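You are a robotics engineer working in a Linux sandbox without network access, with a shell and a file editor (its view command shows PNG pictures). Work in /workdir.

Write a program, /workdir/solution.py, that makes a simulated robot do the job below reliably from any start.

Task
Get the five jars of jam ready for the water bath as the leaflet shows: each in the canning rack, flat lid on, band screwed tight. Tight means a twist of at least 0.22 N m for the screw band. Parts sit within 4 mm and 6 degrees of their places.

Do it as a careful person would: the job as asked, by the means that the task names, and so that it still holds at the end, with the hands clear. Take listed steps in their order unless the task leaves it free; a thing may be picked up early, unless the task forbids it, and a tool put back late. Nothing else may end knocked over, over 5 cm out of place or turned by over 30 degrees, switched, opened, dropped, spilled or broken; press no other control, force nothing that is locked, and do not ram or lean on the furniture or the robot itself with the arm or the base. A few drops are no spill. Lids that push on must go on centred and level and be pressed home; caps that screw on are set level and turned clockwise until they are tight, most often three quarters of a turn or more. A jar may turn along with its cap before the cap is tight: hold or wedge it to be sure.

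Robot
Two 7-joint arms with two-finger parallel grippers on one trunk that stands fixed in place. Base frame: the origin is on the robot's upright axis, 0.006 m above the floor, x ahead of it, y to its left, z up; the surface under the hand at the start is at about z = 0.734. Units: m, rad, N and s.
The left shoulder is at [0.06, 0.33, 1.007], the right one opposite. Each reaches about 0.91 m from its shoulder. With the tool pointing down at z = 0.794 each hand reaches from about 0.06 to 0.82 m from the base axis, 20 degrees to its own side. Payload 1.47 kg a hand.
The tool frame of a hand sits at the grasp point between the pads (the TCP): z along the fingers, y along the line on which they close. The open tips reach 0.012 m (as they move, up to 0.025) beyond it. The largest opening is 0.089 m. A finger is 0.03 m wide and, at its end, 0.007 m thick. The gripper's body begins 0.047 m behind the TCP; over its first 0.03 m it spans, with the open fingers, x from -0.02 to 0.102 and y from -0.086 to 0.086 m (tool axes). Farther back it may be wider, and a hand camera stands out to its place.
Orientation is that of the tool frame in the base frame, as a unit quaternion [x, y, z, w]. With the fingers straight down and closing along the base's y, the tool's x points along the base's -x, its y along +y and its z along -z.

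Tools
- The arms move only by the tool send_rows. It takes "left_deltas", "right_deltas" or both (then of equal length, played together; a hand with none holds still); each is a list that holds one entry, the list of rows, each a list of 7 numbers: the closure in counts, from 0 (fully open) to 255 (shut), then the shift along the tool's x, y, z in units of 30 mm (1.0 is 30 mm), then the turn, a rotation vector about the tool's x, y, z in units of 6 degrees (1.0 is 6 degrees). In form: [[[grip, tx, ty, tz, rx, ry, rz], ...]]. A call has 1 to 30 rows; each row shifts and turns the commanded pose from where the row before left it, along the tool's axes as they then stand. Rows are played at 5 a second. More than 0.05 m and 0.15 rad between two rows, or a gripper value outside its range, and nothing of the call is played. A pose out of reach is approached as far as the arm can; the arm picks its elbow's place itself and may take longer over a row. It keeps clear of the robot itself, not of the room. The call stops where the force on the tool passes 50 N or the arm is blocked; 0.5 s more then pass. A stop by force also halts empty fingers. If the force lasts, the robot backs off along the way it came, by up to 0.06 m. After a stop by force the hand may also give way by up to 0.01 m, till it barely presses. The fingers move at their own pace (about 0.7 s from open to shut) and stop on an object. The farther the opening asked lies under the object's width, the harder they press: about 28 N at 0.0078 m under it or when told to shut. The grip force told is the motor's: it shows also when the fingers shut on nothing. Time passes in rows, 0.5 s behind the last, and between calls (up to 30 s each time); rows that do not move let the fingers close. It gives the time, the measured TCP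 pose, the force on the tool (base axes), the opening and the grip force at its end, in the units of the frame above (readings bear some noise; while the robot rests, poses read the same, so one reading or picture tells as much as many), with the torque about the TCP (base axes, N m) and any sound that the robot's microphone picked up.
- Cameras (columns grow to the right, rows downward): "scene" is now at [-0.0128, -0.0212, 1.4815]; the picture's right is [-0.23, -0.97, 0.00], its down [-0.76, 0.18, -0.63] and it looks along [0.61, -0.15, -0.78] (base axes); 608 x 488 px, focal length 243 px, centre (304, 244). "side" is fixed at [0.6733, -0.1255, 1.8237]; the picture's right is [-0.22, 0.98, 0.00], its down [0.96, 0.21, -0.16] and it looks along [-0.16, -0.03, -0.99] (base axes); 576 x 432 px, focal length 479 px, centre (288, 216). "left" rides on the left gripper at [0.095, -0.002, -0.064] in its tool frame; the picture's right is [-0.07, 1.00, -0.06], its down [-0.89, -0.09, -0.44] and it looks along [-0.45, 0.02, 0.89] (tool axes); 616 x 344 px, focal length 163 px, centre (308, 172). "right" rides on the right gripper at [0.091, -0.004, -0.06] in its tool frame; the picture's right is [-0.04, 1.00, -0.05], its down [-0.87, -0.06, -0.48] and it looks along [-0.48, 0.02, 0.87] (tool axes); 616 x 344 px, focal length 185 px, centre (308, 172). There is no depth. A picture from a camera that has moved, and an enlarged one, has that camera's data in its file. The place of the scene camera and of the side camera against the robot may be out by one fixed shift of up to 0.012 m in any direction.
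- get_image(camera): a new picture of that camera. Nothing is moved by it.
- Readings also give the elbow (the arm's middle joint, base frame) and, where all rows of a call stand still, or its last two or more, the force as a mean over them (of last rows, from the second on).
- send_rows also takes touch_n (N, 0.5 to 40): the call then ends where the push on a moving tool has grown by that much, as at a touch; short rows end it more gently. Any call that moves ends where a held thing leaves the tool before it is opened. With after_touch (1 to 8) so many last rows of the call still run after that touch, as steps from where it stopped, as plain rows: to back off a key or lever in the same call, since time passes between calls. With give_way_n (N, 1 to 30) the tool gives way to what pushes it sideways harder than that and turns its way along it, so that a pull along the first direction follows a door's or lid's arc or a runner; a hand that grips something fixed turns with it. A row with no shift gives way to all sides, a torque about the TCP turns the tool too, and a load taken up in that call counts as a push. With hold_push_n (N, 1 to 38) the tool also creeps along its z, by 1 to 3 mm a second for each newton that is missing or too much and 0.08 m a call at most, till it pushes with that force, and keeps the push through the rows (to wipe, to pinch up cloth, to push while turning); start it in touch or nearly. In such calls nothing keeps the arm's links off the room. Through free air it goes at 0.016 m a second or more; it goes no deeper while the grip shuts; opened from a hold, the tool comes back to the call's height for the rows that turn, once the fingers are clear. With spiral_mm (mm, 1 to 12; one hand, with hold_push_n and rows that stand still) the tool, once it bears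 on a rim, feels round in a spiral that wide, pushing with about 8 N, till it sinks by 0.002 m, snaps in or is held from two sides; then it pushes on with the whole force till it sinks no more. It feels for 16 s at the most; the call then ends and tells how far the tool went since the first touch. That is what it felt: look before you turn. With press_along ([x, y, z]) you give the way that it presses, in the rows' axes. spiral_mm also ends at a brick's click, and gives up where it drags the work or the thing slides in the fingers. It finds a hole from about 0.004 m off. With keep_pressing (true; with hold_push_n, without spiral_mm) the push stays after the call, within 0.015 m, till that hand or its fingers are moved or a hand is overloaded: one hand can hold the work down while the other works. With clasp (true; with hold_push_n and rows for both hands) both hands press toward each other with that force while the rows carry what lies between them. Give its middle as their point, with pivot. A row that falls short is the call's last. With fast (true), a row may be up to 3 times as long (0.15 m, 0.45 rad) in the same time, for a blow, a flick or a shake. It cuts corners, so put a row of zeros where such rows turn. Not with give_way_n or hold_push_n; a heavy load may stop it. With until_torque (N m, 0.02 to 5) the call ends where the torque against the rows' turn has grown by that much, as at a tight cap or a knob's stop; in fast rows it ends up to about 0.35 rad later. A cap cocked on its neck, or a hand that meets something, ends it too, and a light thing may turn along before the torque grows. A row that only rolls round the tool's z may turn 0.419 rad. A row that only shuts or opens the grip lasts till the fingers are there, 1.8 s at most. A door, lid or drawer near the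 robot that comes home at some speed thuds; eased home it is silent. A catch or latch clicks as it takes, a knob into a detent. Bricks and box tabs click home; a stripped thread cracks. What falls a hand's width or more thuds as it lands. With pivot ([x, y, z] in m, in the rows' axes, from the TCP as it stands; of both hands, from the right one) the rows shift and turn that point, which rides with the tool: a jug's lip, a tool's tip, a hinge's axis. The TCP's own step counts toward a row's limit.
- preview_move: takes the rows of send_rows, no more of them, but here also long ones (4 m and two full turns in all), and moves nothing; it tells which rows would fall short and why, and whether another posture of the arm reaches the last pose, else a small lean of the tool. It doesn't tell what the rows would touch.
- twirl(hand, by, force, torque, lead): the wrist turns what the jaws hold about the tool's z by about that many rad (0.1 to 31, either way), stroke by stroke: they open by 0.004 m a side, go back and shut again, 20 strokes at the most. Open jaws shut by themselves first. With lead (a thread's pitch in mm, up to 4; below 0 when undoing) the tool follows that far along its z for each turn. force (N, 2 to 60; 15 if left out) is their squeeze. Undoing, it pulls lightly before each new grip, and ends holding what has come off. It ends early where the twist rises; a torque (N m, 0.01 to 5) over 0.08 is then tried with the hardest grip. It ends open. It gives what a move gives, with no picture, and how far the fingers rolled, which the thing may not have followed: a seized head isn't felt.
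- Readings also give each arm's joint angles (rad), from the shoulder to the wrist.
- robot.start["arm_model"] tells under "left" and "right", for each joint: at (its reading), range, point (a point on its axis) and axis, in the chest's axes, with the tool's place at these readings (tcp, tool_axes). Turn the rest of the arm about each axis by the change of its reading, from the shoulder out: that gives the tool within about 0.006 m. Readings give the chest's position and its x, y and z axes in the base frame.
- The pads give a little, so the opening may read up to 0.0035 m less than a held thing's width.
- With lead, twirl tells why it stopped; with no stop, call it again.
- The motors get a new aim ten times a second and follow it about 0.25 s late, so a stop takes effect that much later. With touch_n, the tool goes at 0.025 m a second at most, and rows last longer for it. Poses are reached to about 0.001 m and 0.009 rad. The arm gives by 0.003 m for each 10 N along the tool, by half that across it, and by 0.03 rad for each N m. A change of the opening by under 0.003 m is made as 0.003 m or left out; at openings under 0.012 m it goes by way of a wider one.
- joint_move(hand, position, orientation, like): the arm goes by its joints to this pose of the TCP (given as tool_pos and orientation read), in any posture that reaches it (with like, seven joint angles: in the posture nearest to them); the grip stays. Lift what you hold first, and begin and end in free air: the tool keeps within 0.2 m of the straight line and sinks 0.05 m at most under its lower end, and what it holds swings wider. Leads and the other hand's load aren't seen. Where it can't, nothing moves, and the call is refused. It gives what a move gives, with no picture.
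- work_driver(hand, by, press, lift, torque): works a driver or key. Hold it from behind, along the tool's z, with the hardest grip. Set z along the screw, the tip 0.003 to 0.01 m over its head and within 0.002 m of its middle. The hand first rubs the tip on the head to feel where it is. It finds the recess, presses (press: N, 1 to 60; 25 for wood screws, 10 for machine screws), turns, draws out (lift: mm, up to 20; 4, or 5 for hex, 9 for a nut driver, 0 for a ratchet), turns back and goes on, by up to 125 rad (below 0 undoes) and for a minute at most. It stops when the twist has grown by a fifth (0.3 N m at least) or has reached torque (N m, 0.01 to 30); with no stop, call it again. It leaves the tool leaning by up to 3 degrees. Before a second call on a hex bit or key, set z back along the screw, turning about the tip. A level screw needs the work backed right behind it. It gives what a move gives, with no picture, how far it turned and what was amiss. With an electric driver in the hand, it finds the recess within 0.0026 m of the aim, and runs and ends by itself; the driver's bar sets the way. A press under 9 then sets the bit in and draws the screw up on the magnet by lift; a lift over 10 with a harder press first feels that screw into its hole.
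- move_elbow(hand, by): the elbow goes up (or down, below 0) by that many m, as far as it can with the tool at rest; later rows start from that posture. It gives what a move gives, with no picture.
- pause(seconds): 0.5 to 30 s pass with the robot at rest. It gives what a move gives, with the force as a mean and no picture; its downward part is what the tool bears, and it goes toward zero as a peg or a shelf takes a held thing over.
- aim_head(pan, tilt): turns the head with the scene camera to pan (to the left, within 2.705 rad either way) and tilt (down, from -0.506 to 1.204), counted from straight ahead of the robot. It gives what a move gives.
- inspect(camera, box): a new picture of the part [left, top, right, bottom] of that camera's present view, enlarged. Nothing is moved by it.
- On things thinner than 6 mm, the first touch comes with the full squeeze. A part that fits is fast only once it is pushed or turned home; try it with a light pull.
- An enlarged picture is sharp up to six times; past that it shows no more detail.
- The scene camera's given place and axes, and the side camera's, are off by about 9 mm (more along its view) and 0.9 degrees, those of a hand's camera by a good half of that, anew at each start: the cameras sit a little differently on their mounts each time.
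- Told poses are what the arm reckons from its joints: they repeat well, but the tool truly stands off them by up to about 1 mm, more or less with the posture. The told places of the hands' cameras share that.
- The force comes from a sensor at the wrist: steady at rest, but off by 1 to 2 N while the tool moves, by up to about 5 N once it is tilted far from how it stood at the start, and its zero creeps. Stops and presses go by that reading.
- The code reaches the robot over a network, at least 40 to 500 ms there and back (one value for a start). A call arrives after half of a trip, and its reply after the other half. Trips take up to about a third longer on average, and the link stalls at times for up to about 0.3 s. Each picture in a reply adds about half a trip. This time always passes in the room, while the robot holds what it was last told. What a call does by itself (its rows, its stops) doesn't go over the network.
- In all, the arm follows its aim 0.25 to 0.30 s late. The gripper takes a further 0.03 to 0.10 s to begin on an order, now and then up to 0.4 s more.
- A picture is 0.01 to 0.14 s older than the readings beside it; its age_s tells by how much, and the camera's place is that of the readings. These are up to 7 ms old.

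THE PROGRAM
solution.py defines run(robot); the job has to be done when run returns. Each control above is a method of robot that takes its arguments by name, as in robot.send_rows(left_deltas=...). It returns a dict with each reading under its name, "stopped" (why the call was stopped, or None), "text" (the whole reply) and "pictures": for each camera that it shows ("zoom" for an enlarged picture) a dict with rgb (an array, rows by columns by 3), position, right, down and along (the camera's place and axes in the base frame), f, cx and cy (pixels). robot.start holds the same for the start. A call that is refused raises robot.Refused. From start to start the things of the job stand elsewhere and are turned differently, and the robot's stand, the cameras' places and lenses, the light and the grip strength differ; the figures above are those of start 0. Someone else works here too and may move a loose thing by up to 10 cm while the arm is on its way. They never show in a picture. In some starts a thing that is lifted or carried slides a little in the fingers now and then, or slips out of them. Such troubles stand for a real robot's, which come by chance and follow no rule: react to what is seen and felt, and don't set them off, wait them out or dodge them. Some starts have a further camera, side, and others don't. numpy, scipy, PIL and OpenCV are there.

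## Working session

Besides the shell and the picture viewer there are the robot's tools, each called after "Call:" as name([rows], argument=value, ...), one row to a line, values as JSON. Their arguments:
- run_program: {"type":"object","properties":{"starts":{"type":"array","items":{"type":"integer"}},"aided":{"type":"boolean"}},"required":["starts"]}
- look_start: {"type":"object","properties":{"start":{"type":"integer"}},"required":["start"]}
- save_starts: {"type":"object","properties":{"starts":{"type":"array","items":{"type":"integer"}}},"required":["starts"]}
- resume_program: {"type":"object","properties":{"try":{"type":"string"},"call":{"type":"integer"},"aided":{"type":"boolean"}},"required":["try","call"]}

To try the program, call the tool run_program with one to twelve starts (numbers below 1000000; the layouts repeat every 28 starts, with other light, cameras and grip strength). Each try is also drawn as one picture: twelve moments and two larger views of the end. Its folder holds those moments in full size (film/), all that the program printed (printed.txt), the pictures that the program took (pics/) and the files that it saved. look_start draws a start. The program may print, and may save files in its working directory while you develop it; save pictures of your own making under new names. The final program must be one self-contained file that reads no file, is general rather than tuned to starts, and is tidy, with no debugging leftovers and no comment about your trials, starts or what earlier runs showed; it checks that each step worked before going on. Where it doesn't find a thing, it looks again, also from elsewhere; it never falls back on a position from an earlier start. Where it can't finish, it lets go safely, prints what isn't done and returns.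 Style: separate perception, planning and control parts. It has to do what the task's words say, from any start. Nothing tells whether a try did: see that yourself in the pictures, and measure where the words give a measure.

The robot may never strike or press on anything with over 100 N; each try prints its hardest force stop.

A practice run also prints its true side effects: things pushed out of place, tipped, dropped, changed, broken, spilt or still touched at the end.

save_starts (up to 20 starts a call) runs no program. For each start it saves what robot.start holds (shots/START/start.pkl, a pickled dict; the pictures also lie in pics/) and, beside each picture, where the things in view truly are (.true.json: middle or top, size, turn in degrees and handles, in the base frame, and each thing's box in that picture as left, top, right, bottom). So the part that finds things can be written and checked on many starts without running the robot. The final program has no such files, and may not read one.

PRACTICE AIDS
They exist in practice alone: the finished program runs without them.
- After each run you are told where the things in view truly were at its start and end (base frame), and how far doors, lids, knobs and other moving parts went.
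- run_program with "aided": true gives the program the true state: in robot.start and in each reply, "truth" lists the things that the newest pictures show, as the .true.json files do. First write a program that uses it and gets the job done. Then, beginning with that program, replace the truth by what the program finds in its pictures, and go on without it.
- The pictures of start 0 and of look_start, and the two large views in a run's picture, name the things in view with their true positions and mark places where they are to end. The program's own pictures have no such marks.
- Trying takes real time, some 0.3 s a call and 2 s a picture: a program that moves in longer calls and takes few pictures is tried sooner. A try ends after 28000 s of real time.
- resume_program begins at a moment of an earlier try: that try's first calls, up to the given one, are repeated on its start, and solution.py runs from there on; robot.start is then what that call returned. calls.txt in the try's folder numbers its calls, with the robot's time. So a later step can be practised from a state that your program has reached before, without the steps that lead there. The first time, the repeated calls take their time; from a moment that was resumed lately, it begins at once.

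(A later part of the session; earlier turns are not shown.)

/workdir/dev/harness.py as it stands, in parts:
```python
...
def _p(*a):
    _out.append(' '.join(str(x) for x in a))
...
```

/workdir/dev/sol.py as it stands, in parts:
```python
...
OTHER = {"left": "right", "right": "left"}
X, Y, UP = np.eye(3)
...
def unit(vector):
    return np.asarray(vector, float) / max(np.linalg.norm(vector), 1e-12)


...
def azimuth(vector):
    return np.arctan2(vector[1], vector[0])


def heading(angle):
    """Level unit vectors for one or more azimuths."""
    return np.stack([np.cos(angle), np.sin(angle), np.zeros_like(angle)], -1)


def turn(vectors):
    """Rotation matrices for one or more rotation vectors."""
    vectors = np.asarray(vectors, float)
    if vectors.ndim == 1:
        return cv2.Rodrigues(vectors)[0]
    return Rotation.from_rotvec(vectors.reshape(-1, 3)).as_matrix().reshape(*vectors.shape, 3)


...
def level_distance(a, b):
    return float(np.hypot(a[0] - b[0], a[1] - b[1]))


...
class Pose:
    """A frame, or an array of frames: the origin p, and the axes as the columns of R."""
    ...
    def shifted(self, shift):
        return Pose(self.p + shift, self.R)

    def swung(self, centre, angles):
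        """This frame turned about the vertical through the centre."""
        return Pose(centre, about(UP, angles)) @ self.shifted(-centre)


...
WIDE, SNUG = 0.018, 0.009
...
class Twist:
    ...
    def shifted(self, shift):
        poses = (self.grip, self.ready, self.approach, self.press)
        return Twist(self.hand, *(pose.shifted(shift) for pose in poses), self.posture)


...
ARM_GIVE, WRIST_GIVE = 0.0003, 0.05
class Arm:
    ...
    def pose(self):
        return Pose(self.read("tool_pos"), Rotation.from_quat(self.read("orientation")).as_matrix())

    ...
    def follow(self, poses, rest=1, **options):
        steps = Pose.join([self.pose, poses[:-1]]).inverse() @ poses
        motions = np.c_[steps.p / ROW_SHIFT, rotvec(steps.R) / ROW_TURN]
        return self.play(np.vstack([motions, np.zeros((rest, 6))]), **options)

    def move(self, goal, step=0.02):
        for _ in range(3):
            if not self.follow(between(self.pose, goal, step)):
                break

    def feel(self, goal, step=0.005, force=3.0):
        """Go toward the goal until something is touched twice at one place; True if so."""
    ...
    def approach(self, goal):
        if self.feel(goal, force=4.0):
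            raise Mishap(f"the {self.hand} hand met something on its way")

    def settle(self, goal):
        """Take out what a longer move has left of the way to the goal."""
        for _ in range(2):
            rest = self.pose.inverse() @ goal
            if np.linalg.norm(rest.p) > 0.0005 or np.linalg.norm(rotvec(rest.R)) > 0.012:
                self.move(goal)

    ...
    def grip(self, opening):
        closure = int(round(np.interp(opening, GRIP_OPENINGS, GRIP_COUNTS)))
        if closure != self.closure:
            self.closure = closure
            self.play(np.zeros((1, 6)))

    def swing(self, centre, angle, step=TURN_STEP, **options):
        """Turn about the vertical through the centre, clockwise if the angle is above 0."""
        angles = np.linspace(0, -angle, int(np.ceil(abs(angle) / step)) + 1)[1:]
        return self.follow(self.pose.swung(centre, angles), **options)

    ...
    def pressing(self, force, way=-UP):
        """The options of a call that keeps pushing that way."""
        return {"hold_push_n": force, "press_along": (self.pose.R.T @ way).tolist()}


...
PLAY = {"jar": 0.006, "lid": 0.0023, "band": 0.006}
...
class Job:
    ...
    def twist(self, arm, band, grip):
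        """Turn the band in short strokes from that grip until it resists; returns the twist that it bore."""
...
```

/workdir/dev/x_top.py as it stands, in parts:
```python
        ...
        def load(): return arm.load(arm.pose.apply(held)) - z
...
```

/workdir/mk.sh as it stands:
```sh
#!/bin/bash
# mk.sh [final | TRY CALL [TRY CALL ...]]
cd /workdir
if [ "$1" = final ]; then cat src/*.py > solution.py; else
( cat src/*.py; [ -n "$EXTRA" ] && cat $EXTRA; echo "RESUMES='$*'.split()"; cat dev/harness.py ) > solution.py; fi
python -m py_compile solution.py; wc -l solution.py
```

```bash
cd /workdir && for s in 1 17 3 4; do grep 'fit tighten' runs/031_start$s/trace.txt | cut -c1-150 | sed 's/tighten>//' | head -16; echo; done; grep -n "def is_seen" -A 14 src/2_parts.py;  grep -n "def track_part" -A 22 src/2_parts.py; grep -n "def kind_by_colour" -A 30 src/2_parts.py
```

```text
   #363 fit look band [613.8 102.8 818.8] moved [-0.1 -0.6 -1.1] tilt 0.7 score 0.77 band | ERR [-0.2 -0.2 -1.4] tilt 0 yaw 179 jar 141.0
   #371 fit look band [597.8   0.2 819.5] moved [ -16.  -102.6    0.7] tilt 7.4 score 0.93 lid | ERR [59.3  8.  -0.7] tilt 0 yaw 97 jar -164.0
   #403 fit look band [608.6  -2.2 818.3] moved [  -5.2 -104.9   -0.5] tilt 6.8 score 0.93 lid | ERR [70.3  5.6 -1.9] tilt 0 yaw 97 jar -164.0
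   #437 fit look band [626.1 -42.8 811.5] moved [  12.3 -145.5   -7.3] tilt 7.4 score 0.97 None | ERR [ 87.8 -34.9  -8.7] tilt 0 yaw 97 jar -1
   #472 fit look band [584.9   3.6 818.9] moved [-28.8 -99.1   0. ] tilt 7.0 score 0.92 lid | ERR [46.7 11.5 -1.3] tilt 0 yaw 96 jar -164.0
   #506 fit look band [603.9 -56.3 812.6] moved [  -9.9 -159.    -6.2] tilt 6.7 score 0.94 lid | ERR [ 65.6 -47.5  -7.6] tilt 0 yaw 96 jar -16
   #537 fit look band [615.2 -20.6 815.2] moved [   1.4 -123.3   -3.6] tilt 7.0 score 0.95 None | ERR [ 76.9 -11.7  -4.9] tilt 0 yaw 96 jar -1
   #577 fit confirm>look band [612.9 101.1 819.1] moved [-1.1 -2.3 -0.5] tilt 0.7 score 0.83 band | ERR [-0.1  0.2 -1.1] tilt 0 yaw 76 jar 42.
   #580 fit look band [536.5  74.7 818.8] moved [ 1.6 -0.9 -0.8] tilt 0.7 score 0.76 band | ERR [-0.6 -0.2 -1.4] tilt 0 yaw -107 jar 78.0
   #587 fit look band [562.   61.1 826.2] moved [ 25.5 -13.6   7.3] tilt 6.9 score 0.88 None | ERR [ 24.3 -13.4   6. ] tilt 0 yaw -107 jar 78.
   #620 fit look band [627.3 -20.8 814.2] moved [ 90.8 -95.5  -4.6] tilt 6.8 score 0.95 lid | ERR [ 88.6 -12.3  -6. ] tilt 0 yaw 96 jar -164.0
   #652 fit look band [553.8 -31.7 819.2] moved [  17.3 -106.5    0.4] tilt 6.8 score 0.89 None | ERR [ 14.2 -23.1  -1. ] tilt 0 yaw 96 jar -1
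   #686 fit look band [577.6 -60.  814.8] moved [  41.1 -134.7   -4. ] tilt 7.0 score 0.90 lid | ERR [ 37.9 -51.4  -5.4] tilt 0 yaw 96 jar -16
   #717 fit look band [552.8 -20.3 820.8] moved [ 16.3 -95.1   1.9] tilt 6.7 score 0.91 lid | ERR [ 13.2 -10.7   0.6] tilt 0 yaw 96 jar -164.0
   #751 fit look band [600.1 -53.3 814.1] moved [  63.6 -128.    -4.7] tilt 6.8 score 0.95 lid | ERR [ 60.5 -43.7  -6. ] tilt 0 yaw 96 jar -16
   #790 fit confirm>look band [534.4  74.5 819.3] moved [-0.4 -1.2 -0.3] tilt 0.5 score 0.81 band | ERR [-0.6 -0.5 -0.9] tilt 0 yaw 168 jar -6

   #343 fit look band [628.5  96.5 810.8] moved [ 0.2 -0.4 -0.3] tilt 0.5 score 0.73 band | ERR [ 1.6  0.6 -0.9] tilt 0 yaw 22 jar 98.0
   #351 fit look band [665.9  -4.1 807.4] moved [  37.4 -100.6   -3.4] tilt 9.7 score 0.96 lid | ERR [ 39.  -98.8  -4.2] tilt 0 yaw 22 jar 98.
   #384 fit look band [643.6   7.  811. ] moved [ 15.  -89.6   0.2] tilt 9.6 score 0.92 lid | ERR [ 19.  -89.8  -0.6] tilt 0 yaw 1 jar 76.0
   #418 fit look band [637.1  -2.  809.6] moved [  8.6 -98.6  -1.1] tilt 9.2 score 0.93 None | ERR [  9.6 -97.9  -2. ] tilt 0 yaw -22 jar 54.0
   #451 fit look band [630.7  35.2 814.6] moved [  2.1 -61.3   3.8] tilt 9.3 score 0.89 None | ERR [  6.1 -60.6   2.9] tilt 0 yaw -44 jar 32.0
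   #483 fit look band [660.3  24.  814.8] moved [ 31.8 -72.5   4.1] tilt 8.8 score 0.91 None | ERR [ 35.6 -70.8   3.2] tilt 0 yaw -59 jar 17.0
   #517 fit look band [637.4  34.5 814.8] moved [  8.9 -62.    4. ] tilt 9.2 score 0.89 None | ERR [ 11.7 -60.3   3.2] tilt 0 yaw -71 jar 4.0
   #556 fit confirm>look band [628.8  96.7 810.9] moved [ 0.5 -0.2  0. ] tilt 0.5 score 0.80 band | ERR [ 1.8  0.8 -0.8] tilt 0 yaw -89 jar -9
   #559 fit look band [570.8 160.5 810.9] moved [ 3.1 -2.4  0.1] tilt 0.7 score 0.72 band | ERR [ 1.9  0.5 -0.8] tilt 0 yaw 3 jar 76.0
   #567 fit look band [604.8  71.4 810.1] moved [ 34.  -89.1  -0.9] tilt 9.3 score 0.95 None | ERR [-22.1 -23.4  -1.6] tilt 0 yaw -89 jar -9.0
   #600 fit look band [572.2 104.5 816.8] moved [  1.4 -56.    5.9] tilt 8.5 score 0.91 None | ERR [  5.6 -54.4   5.2] tilt 0 yaw -8 jar 65.0
   #634 fit look band [598.8  78.5 812.8] moved [ 28.  -82.    1.9] tilt 8.7 score 0.92 lid | ERR [-29.  -15.4   1.2] tilt 0 yaw -89 jar -9.0
   #666 fit look band [593.1 106.8 816.5] moved [ 22.3 -53.7   5.6] tilt 9.2 score 0.89 None | ERR [-34.6  13.    4.9] tilt 0 yaw -89 jar -10.
   #699 fit look band [570.3  62.7 808.8] moved [ -0.6 -97.8  -2.1] tilt 9.3 score 0.92 lid | ERR [-57.4 -30.1  -2.8] tilt 0 yaw -89 jar -10.0
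   #734 fit look band [572.2  99.2 814.3] moved [  1.4 -61.2   3.3] tilt 9.4 score 0.89 None | ERR [-55.5   6.5   2.6] tilt 0 yaw -89 jar -10.
   #775 fit confirm>look band [569.5 158.7 810.7] moved [ 1.7 -4.1 -0.2] tilt 0.4 score 0.78 band | ERR [ 1.5  0.8 -1. ] tilt 0 yaw -50 jar 24

   #341 fit look band [571.2 -20.7 811.4] moved [ 0.   0.5 -0.5] tilt 0.7 score 0.81 band | ERR [ 0.2  0.2 -0.8] tilt 0 yaw -147 jar 130.0
   #349 fit look band [588.6  23.9 815.5] moved [17.3 44.7  4.1] tilt 8.0 score 0.91 lid | ERR [16.9 44.2  3.3] tilt 0 yaw -147 jar 130.0
   #382 fit look band [612.9 100.7 806.1] moved [ 41.7 121.4  -5.3] tilt 8.5 score 0.95 lid | ERR [ 43.  120.1  -6. ] tilt 0 yaw -156 jar 122.
   #414 fit look band [629.   96.7 805.9] moved [ 57.8 117.4  -5.6] tilt 7.9 score 0.94 None | ERR [ 58.2 117.1  -6.3] tilt 0 yaw -171 jar 107
   #446 fit look band [602.5  99.9 808.4] moved [ 31.3 120.6  -3. ] tilt 7.6 score 0.95 None | ERR [ 31.7 118.3  -3.8] tilt 0 yaw 173 jar 95.0
   #481 fit look band [609.5 104.5 806.6] moved [ 38.3 125.2  -4.8] tilt 8.0 score 0.95 lid | ERR [ 38.7 123.9  -5.6] tilt 0 yaw 171 jar -17.0
   #514 fit look band [603.6 108.1 807.9] moved [ 32.4 128.8  -3.6] tilt 7.9 score 0.96 lid | ERR [ 32.8 126.5  -4.3] tilt 0 yaw 166 jar -17.0
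   #552 fit confirm>look band [570.1 -19.8 811.8] moved [-1.1  1.4 -0.3] tilt 0.4 score 0.84 band | ERR [ 0.1 -0.9 -0.4] tilt 0 yaw 151 jar 69
   #557 fit look band [ 563.6 -102.9  811.4] moved [ 0.6  0.7 -0.2] tilt 0.5 score 0.77 band | ERR [-0.4 -0.9 -0.9] tilt 0 yaw 63 jar -163.0
   #565 fit look band [ 590.2 -210.8  809.5] moved [  26.7 -107.9   -1.9] tilt 8.0 score 0.95 lid | ERR [-49.4 -73.   -2.7] tilt 0 yaw -161 ja
   #597 fit look band [ 560.4 -102.9  811. ] moved [-3.2  0.1 -0.4] tilt 1.3 score 0.65 band | ERR [-0.7 -1.7 -1.3] tilt 0 yaw 47 jar -180.0
   #631 fit look band [ 595.5 -230.3  807.2] moved [  35.1 -127.4   -4.2] tilt 7.2 score 0.96 lid | ERR [-44.  -91.5  -5. ] tilt 0 yaw -161 ja
   #666 fit look band [ 588.7 -203.2  810.4] moved [  28.3 -100.3   -1. ] tilt 7.2 score 0.95 lid | ERR [-50.8 -64.4  -1.8] tilt 0 yaw -161 ja
   #698 fit look band [ 574.7 -208.6  810.4] moved [  14.3 -105.8   -1. ] tilt 7.5 score 0.94 None | ERR [-64.9 -68.8  -1.8] tilt 0 yaw -161 j
   #730 fit look band [ 580.3 -199.6  812.3] moved [ 19.9 -96.7   0.9] tilt 6.9 score 0.95 None | ERR [-60.2 -59.9   0.1] tilt 0 yaw -160 jar 
   #769 fit confirm>look band [ 560.8 -104.3  811.7] moved [-2.2 -0.7 -0.4] tilt 0.5 score 0.86 band | ERR [-0.3 -0.3 -0.6] tilt 0 yaw -10 jar

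   #334 fit look band [ 616.  -192.3  809.2] moved [-0.1  0.3 -0.2] tilt 0.7 score 0.81 band | ERR [-0.1 -0.4  0.2] tilt 0 yaw -172 jar 171.0
   #341 fit look band [ 595.8 -128.5  815.2] moved [-20.1  63.9   6. ] tilt 7.6 score 0.94 lid | ERR [-20.5  62.7   6.3] tilt 0 yaw -172 jar 1
   #373 fit look band [ 627.2 -135.2  815.7] moved [11.3 57.1  6.5] tilt 7.3 score 0.91 None | ERR [13.7 58.1  6.8] tilt 0 yaw -173 jar 169.0
   #404 fit look band [ 639.1 -122.4  813.1] moved [23.1 69.9  3.9] tilt 7.7 score 0.93 None | ERR [24.5 70.9  4.2] tilt 0 yaw -176 jar 166.0
   #438 fit look band [ 623.6 -134.5  816.1] moved [ 7.6 57.8  6.9] tilt 7.1 score 0.92 None | ERR [ 9.1 58.8  7.2] tilt 0 yaw 169 jar 153.0
   #471 fit look band [ 612.3 -119.2  815.9] moved [-3.6 73.1  6.7] tilt 7.4 score 0.91 lid | ERR [-2.3 73.1  6.9] tilt 0 yaw 168 jar 150.0
   #502 fit look band [ 625.  -120.1  814.9] moved [ 9.  72.2  5.7] tilt 7.3 score 0.90 lid | ERR [10.4 71.2  6. ] tilt 0 yaw 160 jar 142.0
   #541 fit confirm>look band [ 614.4 -192.4  809. ] moved [-1.7  0.2 -0.2] tilt 0.5 score 0.82 band | ERR [ 0.3 -0.4  0. ] tilt 0 yaw 145 jar
   #544 fit look band [ 496.8 -240.5  809.1] moved [-0.6  3.1 -0.6] tilt 1.2 score 0.78 band | ERR [-0.2 -0.7  0.1] tilt 0 yaw 7 jar 164.0
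   #552 fit look band [ 2599.1 15265.5  1315.7] moved [ 2102.3 15506.    506.6] tilt 7.9 score 0.78 lid | ERR [ 2170.4 15002.9   554.8] tilt 0
   #586 fit look band [ 495.2 -240.6  808.7] moved [-1.6 -0.1 -0.4] tilt 2.0 score 0.68 None | ERR [-1.   0.3 -0.3] tilt 0 yaw -10 jar 153.0
   #620 fit look band [ 5523.  14593.   1246.9] moved [ 5027.9 14833.6   437.8] tilt 8.9 score 0.79 lid | ERR [ 5094.  14330.8   486. ] tilt 0
   #652 fit look band [ 496.3 -242.   809.1] moved [ 1.1 -1.4  0. ] tilt 1.2 score 0.69 None | ERR [ 0.2 -1.1  0.1] tilt 0 yaw -13 jar 145.0
   #683 fit look band [4904.  8105.7 1185.8] moved [4407.7 8347.7  376.7] tilt 5.1 score 0.85 lid | ERR [4475.4 7843.6  424.9] tilt 0 yaw -9 j
   #716 fit look band [3290.2 7482.4  948.5] moved [2793.9 7724.4  139.4] tilt 8.7 score 0.81 lid | ERR [2861.2 7220.1  187.6] tilt 0 yaw -9 j
   #757 fit confirm>look band [ 497.  -240.4  808.9] moved [-0.4  3.2 -0.3] tilt 0.4 score 0.85 band | ERR [-0.  -0.5 -0.1] tilt 0 yaw -32 jar

188:def is_seen(view, part):
189-    """Whether a fit is to be believed where such a part is expected. A bare jar has a lid's outline."""
190-    return (part.score > LEAST_SCORE and part.tilt < 0.6 and view.shows(outline(part, view)[1]).mean() > 0.7
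191-            and not (part.kind == "lid" and kind_by_colour(view, part) == "jar"))
192-
193-
194-def is_certain(view, part):
195-    return is_seen(view, part) and part.score > CERTAIN_SCORE[part.kind] and kind_by_colour(view, part) == part.kind
196-
197-
198-def round_places(view, centre, half, z, radius):
199-    """Places in the plane at height z that have a round edge of about that radius."""
200-    grid = Grid(centre, half, 0.0013)
201-    edges = edge_field(grid.picture(view, z))
202-    steps = np.arange(-26, 27) * grid.step
153:def track_part(view, known, reach):
154-    """The fit next to where the part is known to be, unless one within reach is clearly better."""
155-    spread, fine = (0.004, 0.15), [Patch(view, known, 0.0004)]
156-    starts = (known, Patch(view, known, 0.0008, 0.004).slide(known))
157-    near, = best_of([refine(fine, start, known, spread, [2.0, 1.2]) for start in starts], 1)
158-    far = fit_part([view], known, reach, spread)
159-    return far if far.score > near.score + 0.1 else near
160-
161-
162-def search_part(views, guesses):
163-    """The first clear fit near one of the guesses, or else the best one."""
164-    fits = []
165-    for guess in guesses:
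166-        fits.append(fit_part(views, guess, 0.015))
167-        if fits[-1].score > CLEAR_SCORE[guess.kind]:
168-            break
169-    return best_of(fits, 1)[0]
170-
171-
172-def kind_by_colour(view, part):
173-    """What the colours of the top's middle and of its margin suggest, or None."""
174-    frame = Pose(part.top, tilt_to(part.axis))
175-    radii = np.array([0.005, 0.010, 0.015, 0.019, 0.023]) * part.scale
172:def kind_by_colour(view, part):
173-    """What the colours of the top's middle and of its margin suggest, or None."""
174-    frame = Pose(part.top, tilt_to(part.axis))
175-    radii = np.array([0.005, 0.010, 0.015, 0.019, 0.023]) * part.scale
176-    points = frame.apply(radii[:, None, None] * heading(np.linspace(0, 2 * np.pi, 24, endpoint=False)))
177-    colours = sample(view.rgb, view.project(points)) + 4.0
178-    middle, margin = np.median(colours[:3], (0, 1)), np.median(colours[-1], 0)
179-    if (colours[:4, :, 0] > 1.9 * colours[:4, :, 1]).mean() > 0.2:
180-        return "jar"
181-    if np.abs(np.log(middle / margin)).max() < 0.25 and margin[2] > 0.85 * margin[1] > 0.65 * margin[0]:
182-        return "lid"
183-    if margin[2] < 0.7 * margin[1] or margin[0] > 215:
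184-        return "band"
185-    return None
186-
187-
188-def is_seen(view, part):
189-    """Whether a fit is to be believed where such a part is expected. A bare jar has a lid's outline."""
190-    return (part.score > LEAST_SCORE and part.tilt < 0.6 and view.shows(outline(part, view)[1]).mean() > 0.7
191-            and not (part.kind == "lid" and kind_by_colour(view, part) == "jar"))
192-
193-
194-def is_certain(view, part):
195-    return is_seen(view, part) and part.score > CERTAIN_SCORE[part.kind] and kind_by_colour(view, part) == part.kind
196-
197-
198-def round_places(view, centre, half, z, radius):
199-    """Places in the plane at height z that have a round edge of about that radius."""
200-    grid = Grid(centre, half, 0.0013)
201-    edges = edge_field(grid.picture(view, z))
202-    steps = np.arange(-26, 27) * grid.step
```

```bash
cd /workdir
cat > dev/x_wedge.py <<'E'

COUNT_DO = 3
def _open_rings(self, kind, _o=Job.open_rings):
    return _o(self, kind) if sum(kind in r for r in self.rings) < COUNT_DO else []
Job.open_rings = _open_rings
_last = {}
def _ys(arm, at):
    rep = arm.robot.inspect(camera=arm.hand, box=[250, 100, 370, 300]); o = []
    for k in ('screw band', 'canning jar'):
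        ts = [t for t in rep['truth'] if t['name'] == k and level_distance(t['centre'], at) < 0.03]
        o.append(ts[0]['yaw'] if ts else 0); _last[k] = ts[0] if ts else None
    _last['rack'] = next((t for t in rep['truth'] if t['name'] == 'canning rack'), None)
    return np.array([-o[0], o[1] - o[0]])
def _bear(self, point, force, unloaded, shares):
    attitude, along = self.pose.R, heading(azimuth(self.pose.R[:, 2]))
    for share in shares:
        push, moment = self.load(point) - unloaded
        attitude = turn(along * (moment @ along) * WRIST_GIVE) @ attitude
        goal = Pose(self.pose.p + push * [1, 1, 0] * ARM_GIVE, attitude)
        self.follow(goal[None], rest=3, keep_pressing=True, **self.pressing(share * force, -attitude[:, 0]))
def _hold_down(self, arm, twist, band, force):
    self._tw, self._f = twist, force
    arm.approach(twist.approach)
def _twist(self, arm, band, grip):
    tw, presser = self._tw, self.arms[OTHER[arm.hand]]
    y0 = _ys(arm, band.top); along = heading(azimuth(tw.press.R[:, 2]))
    def ys(): return (_ys(arm, band.top) - y0 + 180) % 360 - 180
    def where():
        b, r = _last['screw band'], _last['rack']
        return 'band %s t%d rack %s' % (b and np.round(1000 * (b['centre'] - top) @ np.array([along, side]).T), b['tilt'] if b else 99, r and r['centre'][:2])
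    side = np.cross(UP, along); side *= np.sign(side @ (self.rack.centre - band.top))
    arm.settle(tw.grip); arm.grip(0.0); p0 = arm.pose.p
    hit = arm.feel(arm.pose.shifted(0.008 * side), 0.001, 4.0)
    shift = (arm.pose.p - p0) @ side * side
    tw, top = tw.shifted(shift), band.top + shift
    ys(); _p('   X slide %.1f' % (1000 * shift @ side), hit, 'N %.0f' % self._f, where())
    first = int(abs(band.top[0]) * 1e5) % 4
    for k in range(4):
        off, op = SETTINGS[(first + k) % 4]
        presser.grip(op); press = tw.press.shifted(off * along)
        presser.approach(press.shifted(0.007 * UP)); presser.settle(press.shifted(0.007 * UP))
        zp = presser.load(top); presser.feel(press.shifted(-0.012 * UP), 0.002)
        _bear(presser, top, self._f, zp, (0.25, 0.5, 0.75, 0.95, 1.0))
        out = []
        for name, push in (('plain', None), ('push', -8 * UP), ('wedge', 12 * side - 5 * UP)):
            arm.grip(2 * band.radius + SNUG); arm.settle(tw.grip); z = arm.load(top); arm.grip(0.0)
            ts = []
            for _ in range(2):
                arm.swing(top, 0.13, 0.025, rest=0, **({} if push is None else arm.pressing(np.linalg.norm(push), unit(push))))
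                ts.append(100 * (arm.load(top) - z)[1, 2])
            r = ys()[1]; out.append('%s T %d %d r %d |' % (name, *ts, r))
        out.append(where())
        arm.grip(2 * band.radius + SNUG); arm.settle(tw.grip.swung(top, -0.2)); arm.grip(0.0)
        if r > 0 and max(ts) > 15: arm.swing(top, -np.radians(min(r, 8) + 2), 0.04, rest=0)
        _bear(presser, top, self._f, zp, (0.7, 0.4, 0.15))
        presser.move(presser.pose.shifted(0.009 * UP), 0.004)
        _p('   X', k, off, op, *out, 'back %d' % ys()[1])
    return 0.3
Job.twist, Job.hold_down = _twist, _hold_down
Job.report = lambda self: None
PLAY['band'] = 0.02
SETTINGS = [(-.009, .012), (.007, .016), (-.011, .010), (0, .022)]
E
EXTRA=dev/x_wedge.py ./mk.sh
```

```text
1892 solution.py
```

Call:
run_program(starts=[0,1,4,6,12,17], aided=true)

```text
start 0: the program ran to its end; ended at 1779 s after 951 calls; force stops 0; side effects: can jar4 on the floor; picture: runs/032_start0/film.png
truly, at the start (base frame, m): canning rack middle [0.596, -0.201, 0.76], turned -87.0 degrees; canning jar middle [0.786, 0.159, 0.77], turned 74.0 degrees; flat lid middle [0.641, -0.407, 0.756], turned -82.0 degrees; canning jar middle [0.629, 0.003, 0.774], turned -155.0 degrees; flat lid middle [0.636, -0.496, 0.756], turned 123.0 degrees; canning jar middle [0.6, 0.114, 0.774], turned -48.0 degrees; flat lid middle [0.541, -0.405, 0.756], turned -88.0 degrees; canning jar middle [0.715, 0.101, 0.774], turned 56.0 degrees; flat lid middle [0.538, -0.497, 0.756], turned -112.0 degrees; canning jar middle [0.444, -0.095, 0.766], turned -56.0 degrees; flat lid middle [0.451, -0.412, 0.756], turned -119.0 degrees; screw band middle [0.659, 0.22, 0.749], turned 131.0 degrees; screw band middle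 [0.523, 0.208, 0.749], turned 38.0 degrees; screw band middle [0.484, 0.085, 0.747], turned 79.0 degrees; screw band middle [0.555, -0.604, 0.749], turned 20.0 degrees; screw band middle [0.425, -0.568, 0.749], turned 88.0 degrees
truly, at the end (base frame, m): canning rack middle [0.596, -0.2, 0.76], turned -88.0 degrees; canning jar middle [0.786, 0.159, 0.77], turned 74.0 degrees; flat lid middle [0.641, -0.407, 0.756], turned -82.0 degrees; canning jar middle [0.666, -0.198, 0.773], turned 0.0 degrees; flat lid middle [0.615, -0.133, 0.804], turned -32.0 degrees; canning jar middle [0.614, -0.132, 0.773], turned 102.0 degrees; flat lid middle [0.666, -0.197, 0.804], turned 106.0 degrees; canning jar middle [0.538, -0.159, 0.773], turned -106.0 degrees; flat lid middle [0.538, -0.159, 0.804], turned 156.0 degrees; canning jar middle [0.501, -0.218, 0.021], turned -73.0 degrees; flat lid middle [0.451, -0.412, 0.756], turned -119.0 degrees; screw band middle [0.659, 0.22, 0.749], turned 131.0 degrees; screw band middle [0.523, 0.208, 0.749], turned 38.0 degrees; screw band middle [0.666, -0.198, 0.801], turned -50.0 degrees; screw band middle [0.614, -0.132, 0.801], turned 66.0 degrees; screw band middle [0.538, -0.159, 0.801], turned 124.0 degrees
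Trouble: stopped in row 6 (right hand): the held thing left the tool; the commanded pose is now the measured one
calls 951 real 3585

start 1: the program ran to its end; ended at 1736 s after 1056 calls; force stops 0; side effects: none; picture: runs/032_start1/film.png
truly, at the start (base frame, m): canning rack middle [0.592, 0.036, 0.772], turned -89.0 degrees; canning jar middle [0.646, 0.357, 0.786], turned 42.0 degrees; flat lid middle [0.652, -0.208, 0.767], turned 78.0 degrees; canning jar middle [0.529, 0.224, 0.786], turned -161.0 degrees; flat lid middle [0.649, -0.289, 0.767], turned -99.0 degrees; canning jar middle [0.517, 0.293, 0.786], turned 138.0 degrees; flat lid middle [0.559, -0.213, 0.767], turned -62.0 degrees; canning jar middle [0.422, 0.058, 0.778], turned -65.0 degrees; flat lid middle [0.555, -0.297, 0.767], turned -76.0 degrees; canning jar middle [0.448, 0.172, 0.783], turned -130.0 degrees; flat lid middle [0.466, -0.207, 0.767], turned -125.0 degrees; screw band middle [0.513, 0.505, 0.753], turned -97.0 degrees; screw band middle [0.411, 0.343, 0.761], turned -126.0 degrees; screw band middle [0.346, 0.431, 0.757], turned 16.0 degrees; screw band middle [0.505, -0.427, 0.758], turned 38.0 degrees; screw band middle [0.574, -0.378, 0.761], turned 62.0 degrees
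truly, at the end (base frame, m): canning rack middle [0.6, 0.034, 0.772], turned -88.0 degrees; canning jar middle [0.544, -0.012, 0.785], turned 151.0 degrees; flat lid middle [0.652, -0.208, 0.767], turned 78.0 degrees; canning jar middle [0.529, 0.224, 0.786], turned -161.0 degrees; flat lid middle [0.649, -0.289, 0.767], turned -99.0 degrees; canning jar middle [0.543, 0.075, 0.785], turned -35.0 degrees; flat lid middle [0.544, 0.075, 0.816], turned 177.0 degrees; canning jar middle [0.62, 0.1, 0.785], turned 106.0 degrees; flat lid middle [0.544, -0.012, 0.816], turned 103.0 degrees; canning jar middle [0.448, 0.172, 0.783], turned -130.0 degrees; flat lid middle [0.62, 0.099, 0.816], turned 68.0 degrees; screw band middle [0.456, 0.549, 0.753], turned -95.0 degrees; screw band middle [0.543, 0.075, 0.813], turned 84.0 degrees; screw band middle [0.62, 0.1, 0.813], turned 141.0 degrees; screw band middle [0.505, -0.427, 0.758], turned 38.0 degrees; screw band middle [0.544, -0.012, 0.813], turned 139.0 degrees
Trouble: the band isn't where it should be
Trouble: the right hand met something on its way
calls 1056 real 3778

start 4: the program ran to its end; ended at 1446 s after 908 calls; force stops 0; side effects: none; picture: runs/032_start4/film.png
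truly, at the start (base frame, m): canning rack middle [0.545, -0.187, 0.766], turned -83.0 degrees; canning jar middle [0.664, 0.177, 0.78], turned -30.0 degrees; flat lid middle [0.594, -0.397, 0.761], turned -136.0 degrees; canning jar middle [0.394, -0.086, 0.772], turned -59.0 degrees; flat lid middle [0.575, -0.489, 0.761], turned 84.0 degrees; canning jar middle [0.536, 0.094, 0.78], turned 178.0 degrees; flat lid middle [0.51, -0.378, 0.761], turned 89.0 degrees; canning jar middle [0.414, -0.011, 0.78], turned -113.0 degrees; flat lid middle [0.483, -0.465, 0.761], turned -89.0 degrees; canning jar middle [0.61, 0.348, 0.772], turned 89.0 degrees; flat lid middle [0.411, -0.357, 0.761], turned 42.0 degrees; screw band middle [0.632, 0.049, 0.754], turned -58.0 degrees; screw band middle [0.433, 0.227, 0.754], turned -10.0 degrees; screw band middle [0.397, 0.137, 0.754], turned 14.0 degrees; screw band middle [0.354, -0.493, 0.754], turned 49.0 degrees; screw band middle [0.356, -0.226, 0.746], turned -171.0 degrees
truly, at the end (base frame, m): canning rack middle [0.546, -0.18, 0.766], turned -83.0 degrees; canning jar middle [0.664, 0.177, 0.78], turned -30.0 degrees; flat lid middle [0.616, -0.17, 0.811], turned 122.0 degrees; canning jar middle [0.616, -0.17, 0.779], turned 159.0 degrees; flat lid middle [0.493, -0.228, 0.811], turned 1.0 degrees; canning jar middle [0.575, -0.245, 0.779], turned 22.0 degrees; flat lid middle [0.576, -0.245, 0.811], turned -29.0 degrees; canning jar middle [0.493, -0.228, 0.779], turned 105.0 degrees; flat lid middle [0.483, -0.465, 0.761], turned -89.0 degrees; canning jar middle [0.61, 0.348, 0.772], turned 89.0 degrees; flat lid middle [0.411, -0.357, 0.761], turned 42.0 degrees; screw band middle [0.632, 0.049, 0.754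], turned -58.0 degrees; screw band middle [0.433, 0.227, 0.754], turned -10.0 degrees; screw band middle [0.493, -0.228, 0.807], turned 11.0 degrees; screw band middle [0.575, -0.245, 0.807], turned 116.0 degrees; screw band middle [0.616, -0.17, 0.807], turned 74.0 degrees
Trouble: the band isn't where it should be
calls 908 real 3051

start 6: the program ran to its end; ended at 1484 s after 909 calls; force stops 0; side effects: none; picture: runs/032_start6/film.png
truly, at the start (base frame, m): canning rack middle [0.643, -0.006, 0.776], turned -95.0 degrees; canning jar middle [0.75, 0.283, 0.783], turned 80.0 degrees; flat lid middle [0.727, -0.214, 0.77], turned -82.0 degrees; canning jar middle [0.659, 0.222, 0.791], turned 109.0 degrees; flat lid middle [0.732, -0.302, 0.77], turned -79.0 degrees; canning jar middle [0.569, 0.314, 0.791], turned -136.0 degrees; flat lid middle [0.641, -0.222, 0.77], turned 107.0 degrees; canning jar middle [0.479, 0.085, 0.783], turned 174.0 degrees; flat lid middle [0.643, -0.317, 0.77], turned 88.0 degrees; canning jar middle [0.465, -0.061, 0.783], turned -60.0 degrees; flat lid middle [0.553, -0.23, 0.77], turned -69.0 degrees; screw band middle [0.565, 0.201, 0.764], turned 160.0 degrees; screw band middle [0.439, 0.302, 0.764], turned -128.0 degrees; screw band middle [0.556, 0.508, 0.756], turned -9.0 degrees; screw band middle [0.621, -0.457, 0.761], turned -6.0 degrees; screw band middle [0.725, -0.387, 0.764], turned -1.0 degrees
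truly, at the end (base frame, m): canning rack middle [0.647, -0.004, 0.776], turned -96.0 degrees; canning jar middle [0.75, 0.283, 0.783], turned 80.0 degrees; flat lid middle [0.727, -0.214, 0.77], turned -82.0 degrees; canning jar middle [0.58, -0.046, 0.79], turned -72.0 degrees; flat lid middle [0.732, -0.302, 0.77], turned -79.0 degrees; canning jar middle [0.589, 0.049, 0.79], turned 75.0 degrees; flat lid middle [0.589, 0.049, 0.825], turned 18.0 degrees; canning jar middle [0.663, -0.08, 0.79], turned 51.0 degrees; flat lid middle [0.581, -0.046, 0.825], turned -32.0 degrees; canning jar middle [0.465, -0.061, 0.783], turned -60.0 degrees; flat lid middle [0.663, -0.079, 0.825], turned -158.0 degrees; screw band middle [0.58, -0.046, 0.821], turned 82.0 degrees; screw band middle [0.589, 0.049, 0.821], turned 175.0 degrees; screw band middle [0.556, 0.508, 0.756], turned -9.0 degrees; screw band middle [0.621, -0.457, 0.761], turned -6.0 degrees; screw band middle [0.663, -0.08, 0.821], turned -61.0 degrees
Trouble: the band isn't where it should be
calls 909 real 3110

start 12: the program ran to its end; ended at 1312 s after 905 calls; force stops 0; side effects: none; picture: runs/032_start12/film.png
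truly, at the start (base frame, m): canning rack middle [0.508, -0.208, 0.76], turned -82.0 degrees; canning jar middle [0.524, 0.015, 0.774], turned 85.0 degrees; flat lid middle [0.549, -0.407, 0.754], turned -93.0 degrees; canning jar middle [0.427, 0.047, 0.774], turned 107.0 degrees; flat lid middle [0.559, -0.49, 0.754], turned 92.0 degrees; canning jar middle [0.516, 0.143, 0.774], turned 50.0 degrees; flat lid middle [0.458, -0.408, 0.754], turned -81.0 degrees; canning jar middle [0.591, 0.212, 0.774], turned -82.0 degrees; flat lid middle [0.46, -0.499, 0.754], turned 103.0 degrees; canning jar middle [0.379, -0.117, 0.765], turned -41.0 degrees; flat lid middle [0.367, -0.414, 0.754], turned -100.0 degrees; screw band middle [0.352, 0.144, 0.74], turned -25.0 degrees; screw band middle [0.493, 0.26, 0.749], turned 33.0 degrees; screw band middle [0.624, -0.029, 0.746], turned -175.0 degrees; screw band middle [0.565, -0.575, 0.748], turned 56.0 degrees; screw band middle [0.364, -0.611, 0.748], turned -8.0 degrees
truly, at the end (base frame, m): canning rack middle [0.508, -0.202, 0.76], turned -81.0 degrees; canning jar middle [0.539, -0.265, 0.772], turned -155.0 degrees; flat lid middle [0.54, -0.265, 0.804], turned 77.0 degrees; canning jar middle [0.457, -0.251, 0.772], turned -125.0 degrees; flat lid middle [0.576, -0.191, 0.804], turned -11.0 degrees; canning jar middle [0.516, 0.143, 0.774], turned 50.0 degrees; flat lid middle [0.458, -0.408, 0.754], turned -81.0 degrees; canning jar middle [0.591, 0.212, 0.774], turned -82.0 degrees; flat lid middle [0.457, -0.251, 0.804], turned -59.0 degrees; canning jar middle [0.577, -0.191, 0.772], turned 169.0 degrees; flat lid middle [0.367, -0.414, 0.754], turned -100.0 degrees; screw band middle [0.577,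 -0.191, 0.801], turned 19.0 degrees; screw band middle [0.493, 0.26, 0.749], turned 33.0 degrees; screw band middle [0.457, -0.251, 0.801], turned -50.0 degrees; screw band middle [0.565, -0.575, 0.748], turned 56.0 degrees; screw band middle [0.539, -0.265, 0.8], turned 102.0 degrees
calls 905 real 2806

start 17: the program ran to its end; ended at 1603 s after 924 calls; force stops 0; side effects: none; picture: runs/032_start17/film.png
truly, at the start (base frame, m): canning rack middle [0.55, 0.087, 0.761], turned -83.0 degrees; canning jar middle [0.608, 0.33, 0.775], turned -113.0 degrees; flat lid middle [0.651, -0.153, 0.756], turned 105.0 degrees; canning jar middle [0.551, 0.497, 0.775], turned -148.0 degrees; flat lid middle [0.621, -0.228, 0.756], turned -117.0 degrees; canning jar middle [0.488, 0.356, 0.775], turned 45.0 degrees; flat lid middle [0.558, -0.132, 0.756], turned 103.0 degrees; canning jar middle [0.59, 0.26, 0.775], turned 43.0 degrees; flat lid middle [0.542, -0.208, 0.756], turned -94.0 degrees; canning jar middle [0.386, 0.317, 0.775], turned -132.0 degrees; flat lid middle [0.471, -0.102, 0.756], turned -88.0 degrees; screw band middle [0.454, 0.495, 0.746], turned 158.0 degrees; screw band middle [0.443, 0.586, 0.741], turned 169.0 degrees; screw band middle [0.376, 0.054, 0.741], turned -129.0 degrees; screw band middle [0.359, -0.143, 0.741], turned 4.0 degrees; screw band middle [0.602, -0.443, 0.741], turned -22.0 degrees
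truly, at the end (base frame, m): canning rack middle [0.55, 0.085, 0.761], turned -84.0 degrees; canning jar middle [0.624, 0.091, 0.775], turned 43.0 degrees; flat lid middle [0.651, -0.153, 0.756], turned 105.0 degrees; canning jar middle [0.566, 0.157, 0.775], turned 45.0 degrees; flat lid middle [0.621, -0.228, 0.756], turned -117.0 degrees; canning jar middle [0.488, 0.356, 0.775], turned 45.0 degrees; flat lid middle [0.567, 0.157, 0.808], turned 7.0 degrees; canning jar middle [0.59, 0.26, 0.775], turned 43.0 degrees; flat lid middle [0.485, 0.123, 0.808], turned 167.0 degrees; canning jar middle [0.484, 0.123, 0.775], turned 80.0 degrees; flat lid middle [0.623, 0.09, 0.808], turned 117.0 degrees; screw band middle [0.484, 0.123, 0.804], turned -132.0 degrees; screw band middle [0.443, 0.586, 0.741], turned 169.0 degrees; screw band middle [0.566, 0.157, 0.804], turned -75.0 degrees; screw band middle [0.624, 0.091, 0.804], turned -10.0 degrees; screw band middle [0.602, -0.443, 0.741], turned -22.0 degrees
Trouble: the band isn't where it should be
calls 924 real 3372
```

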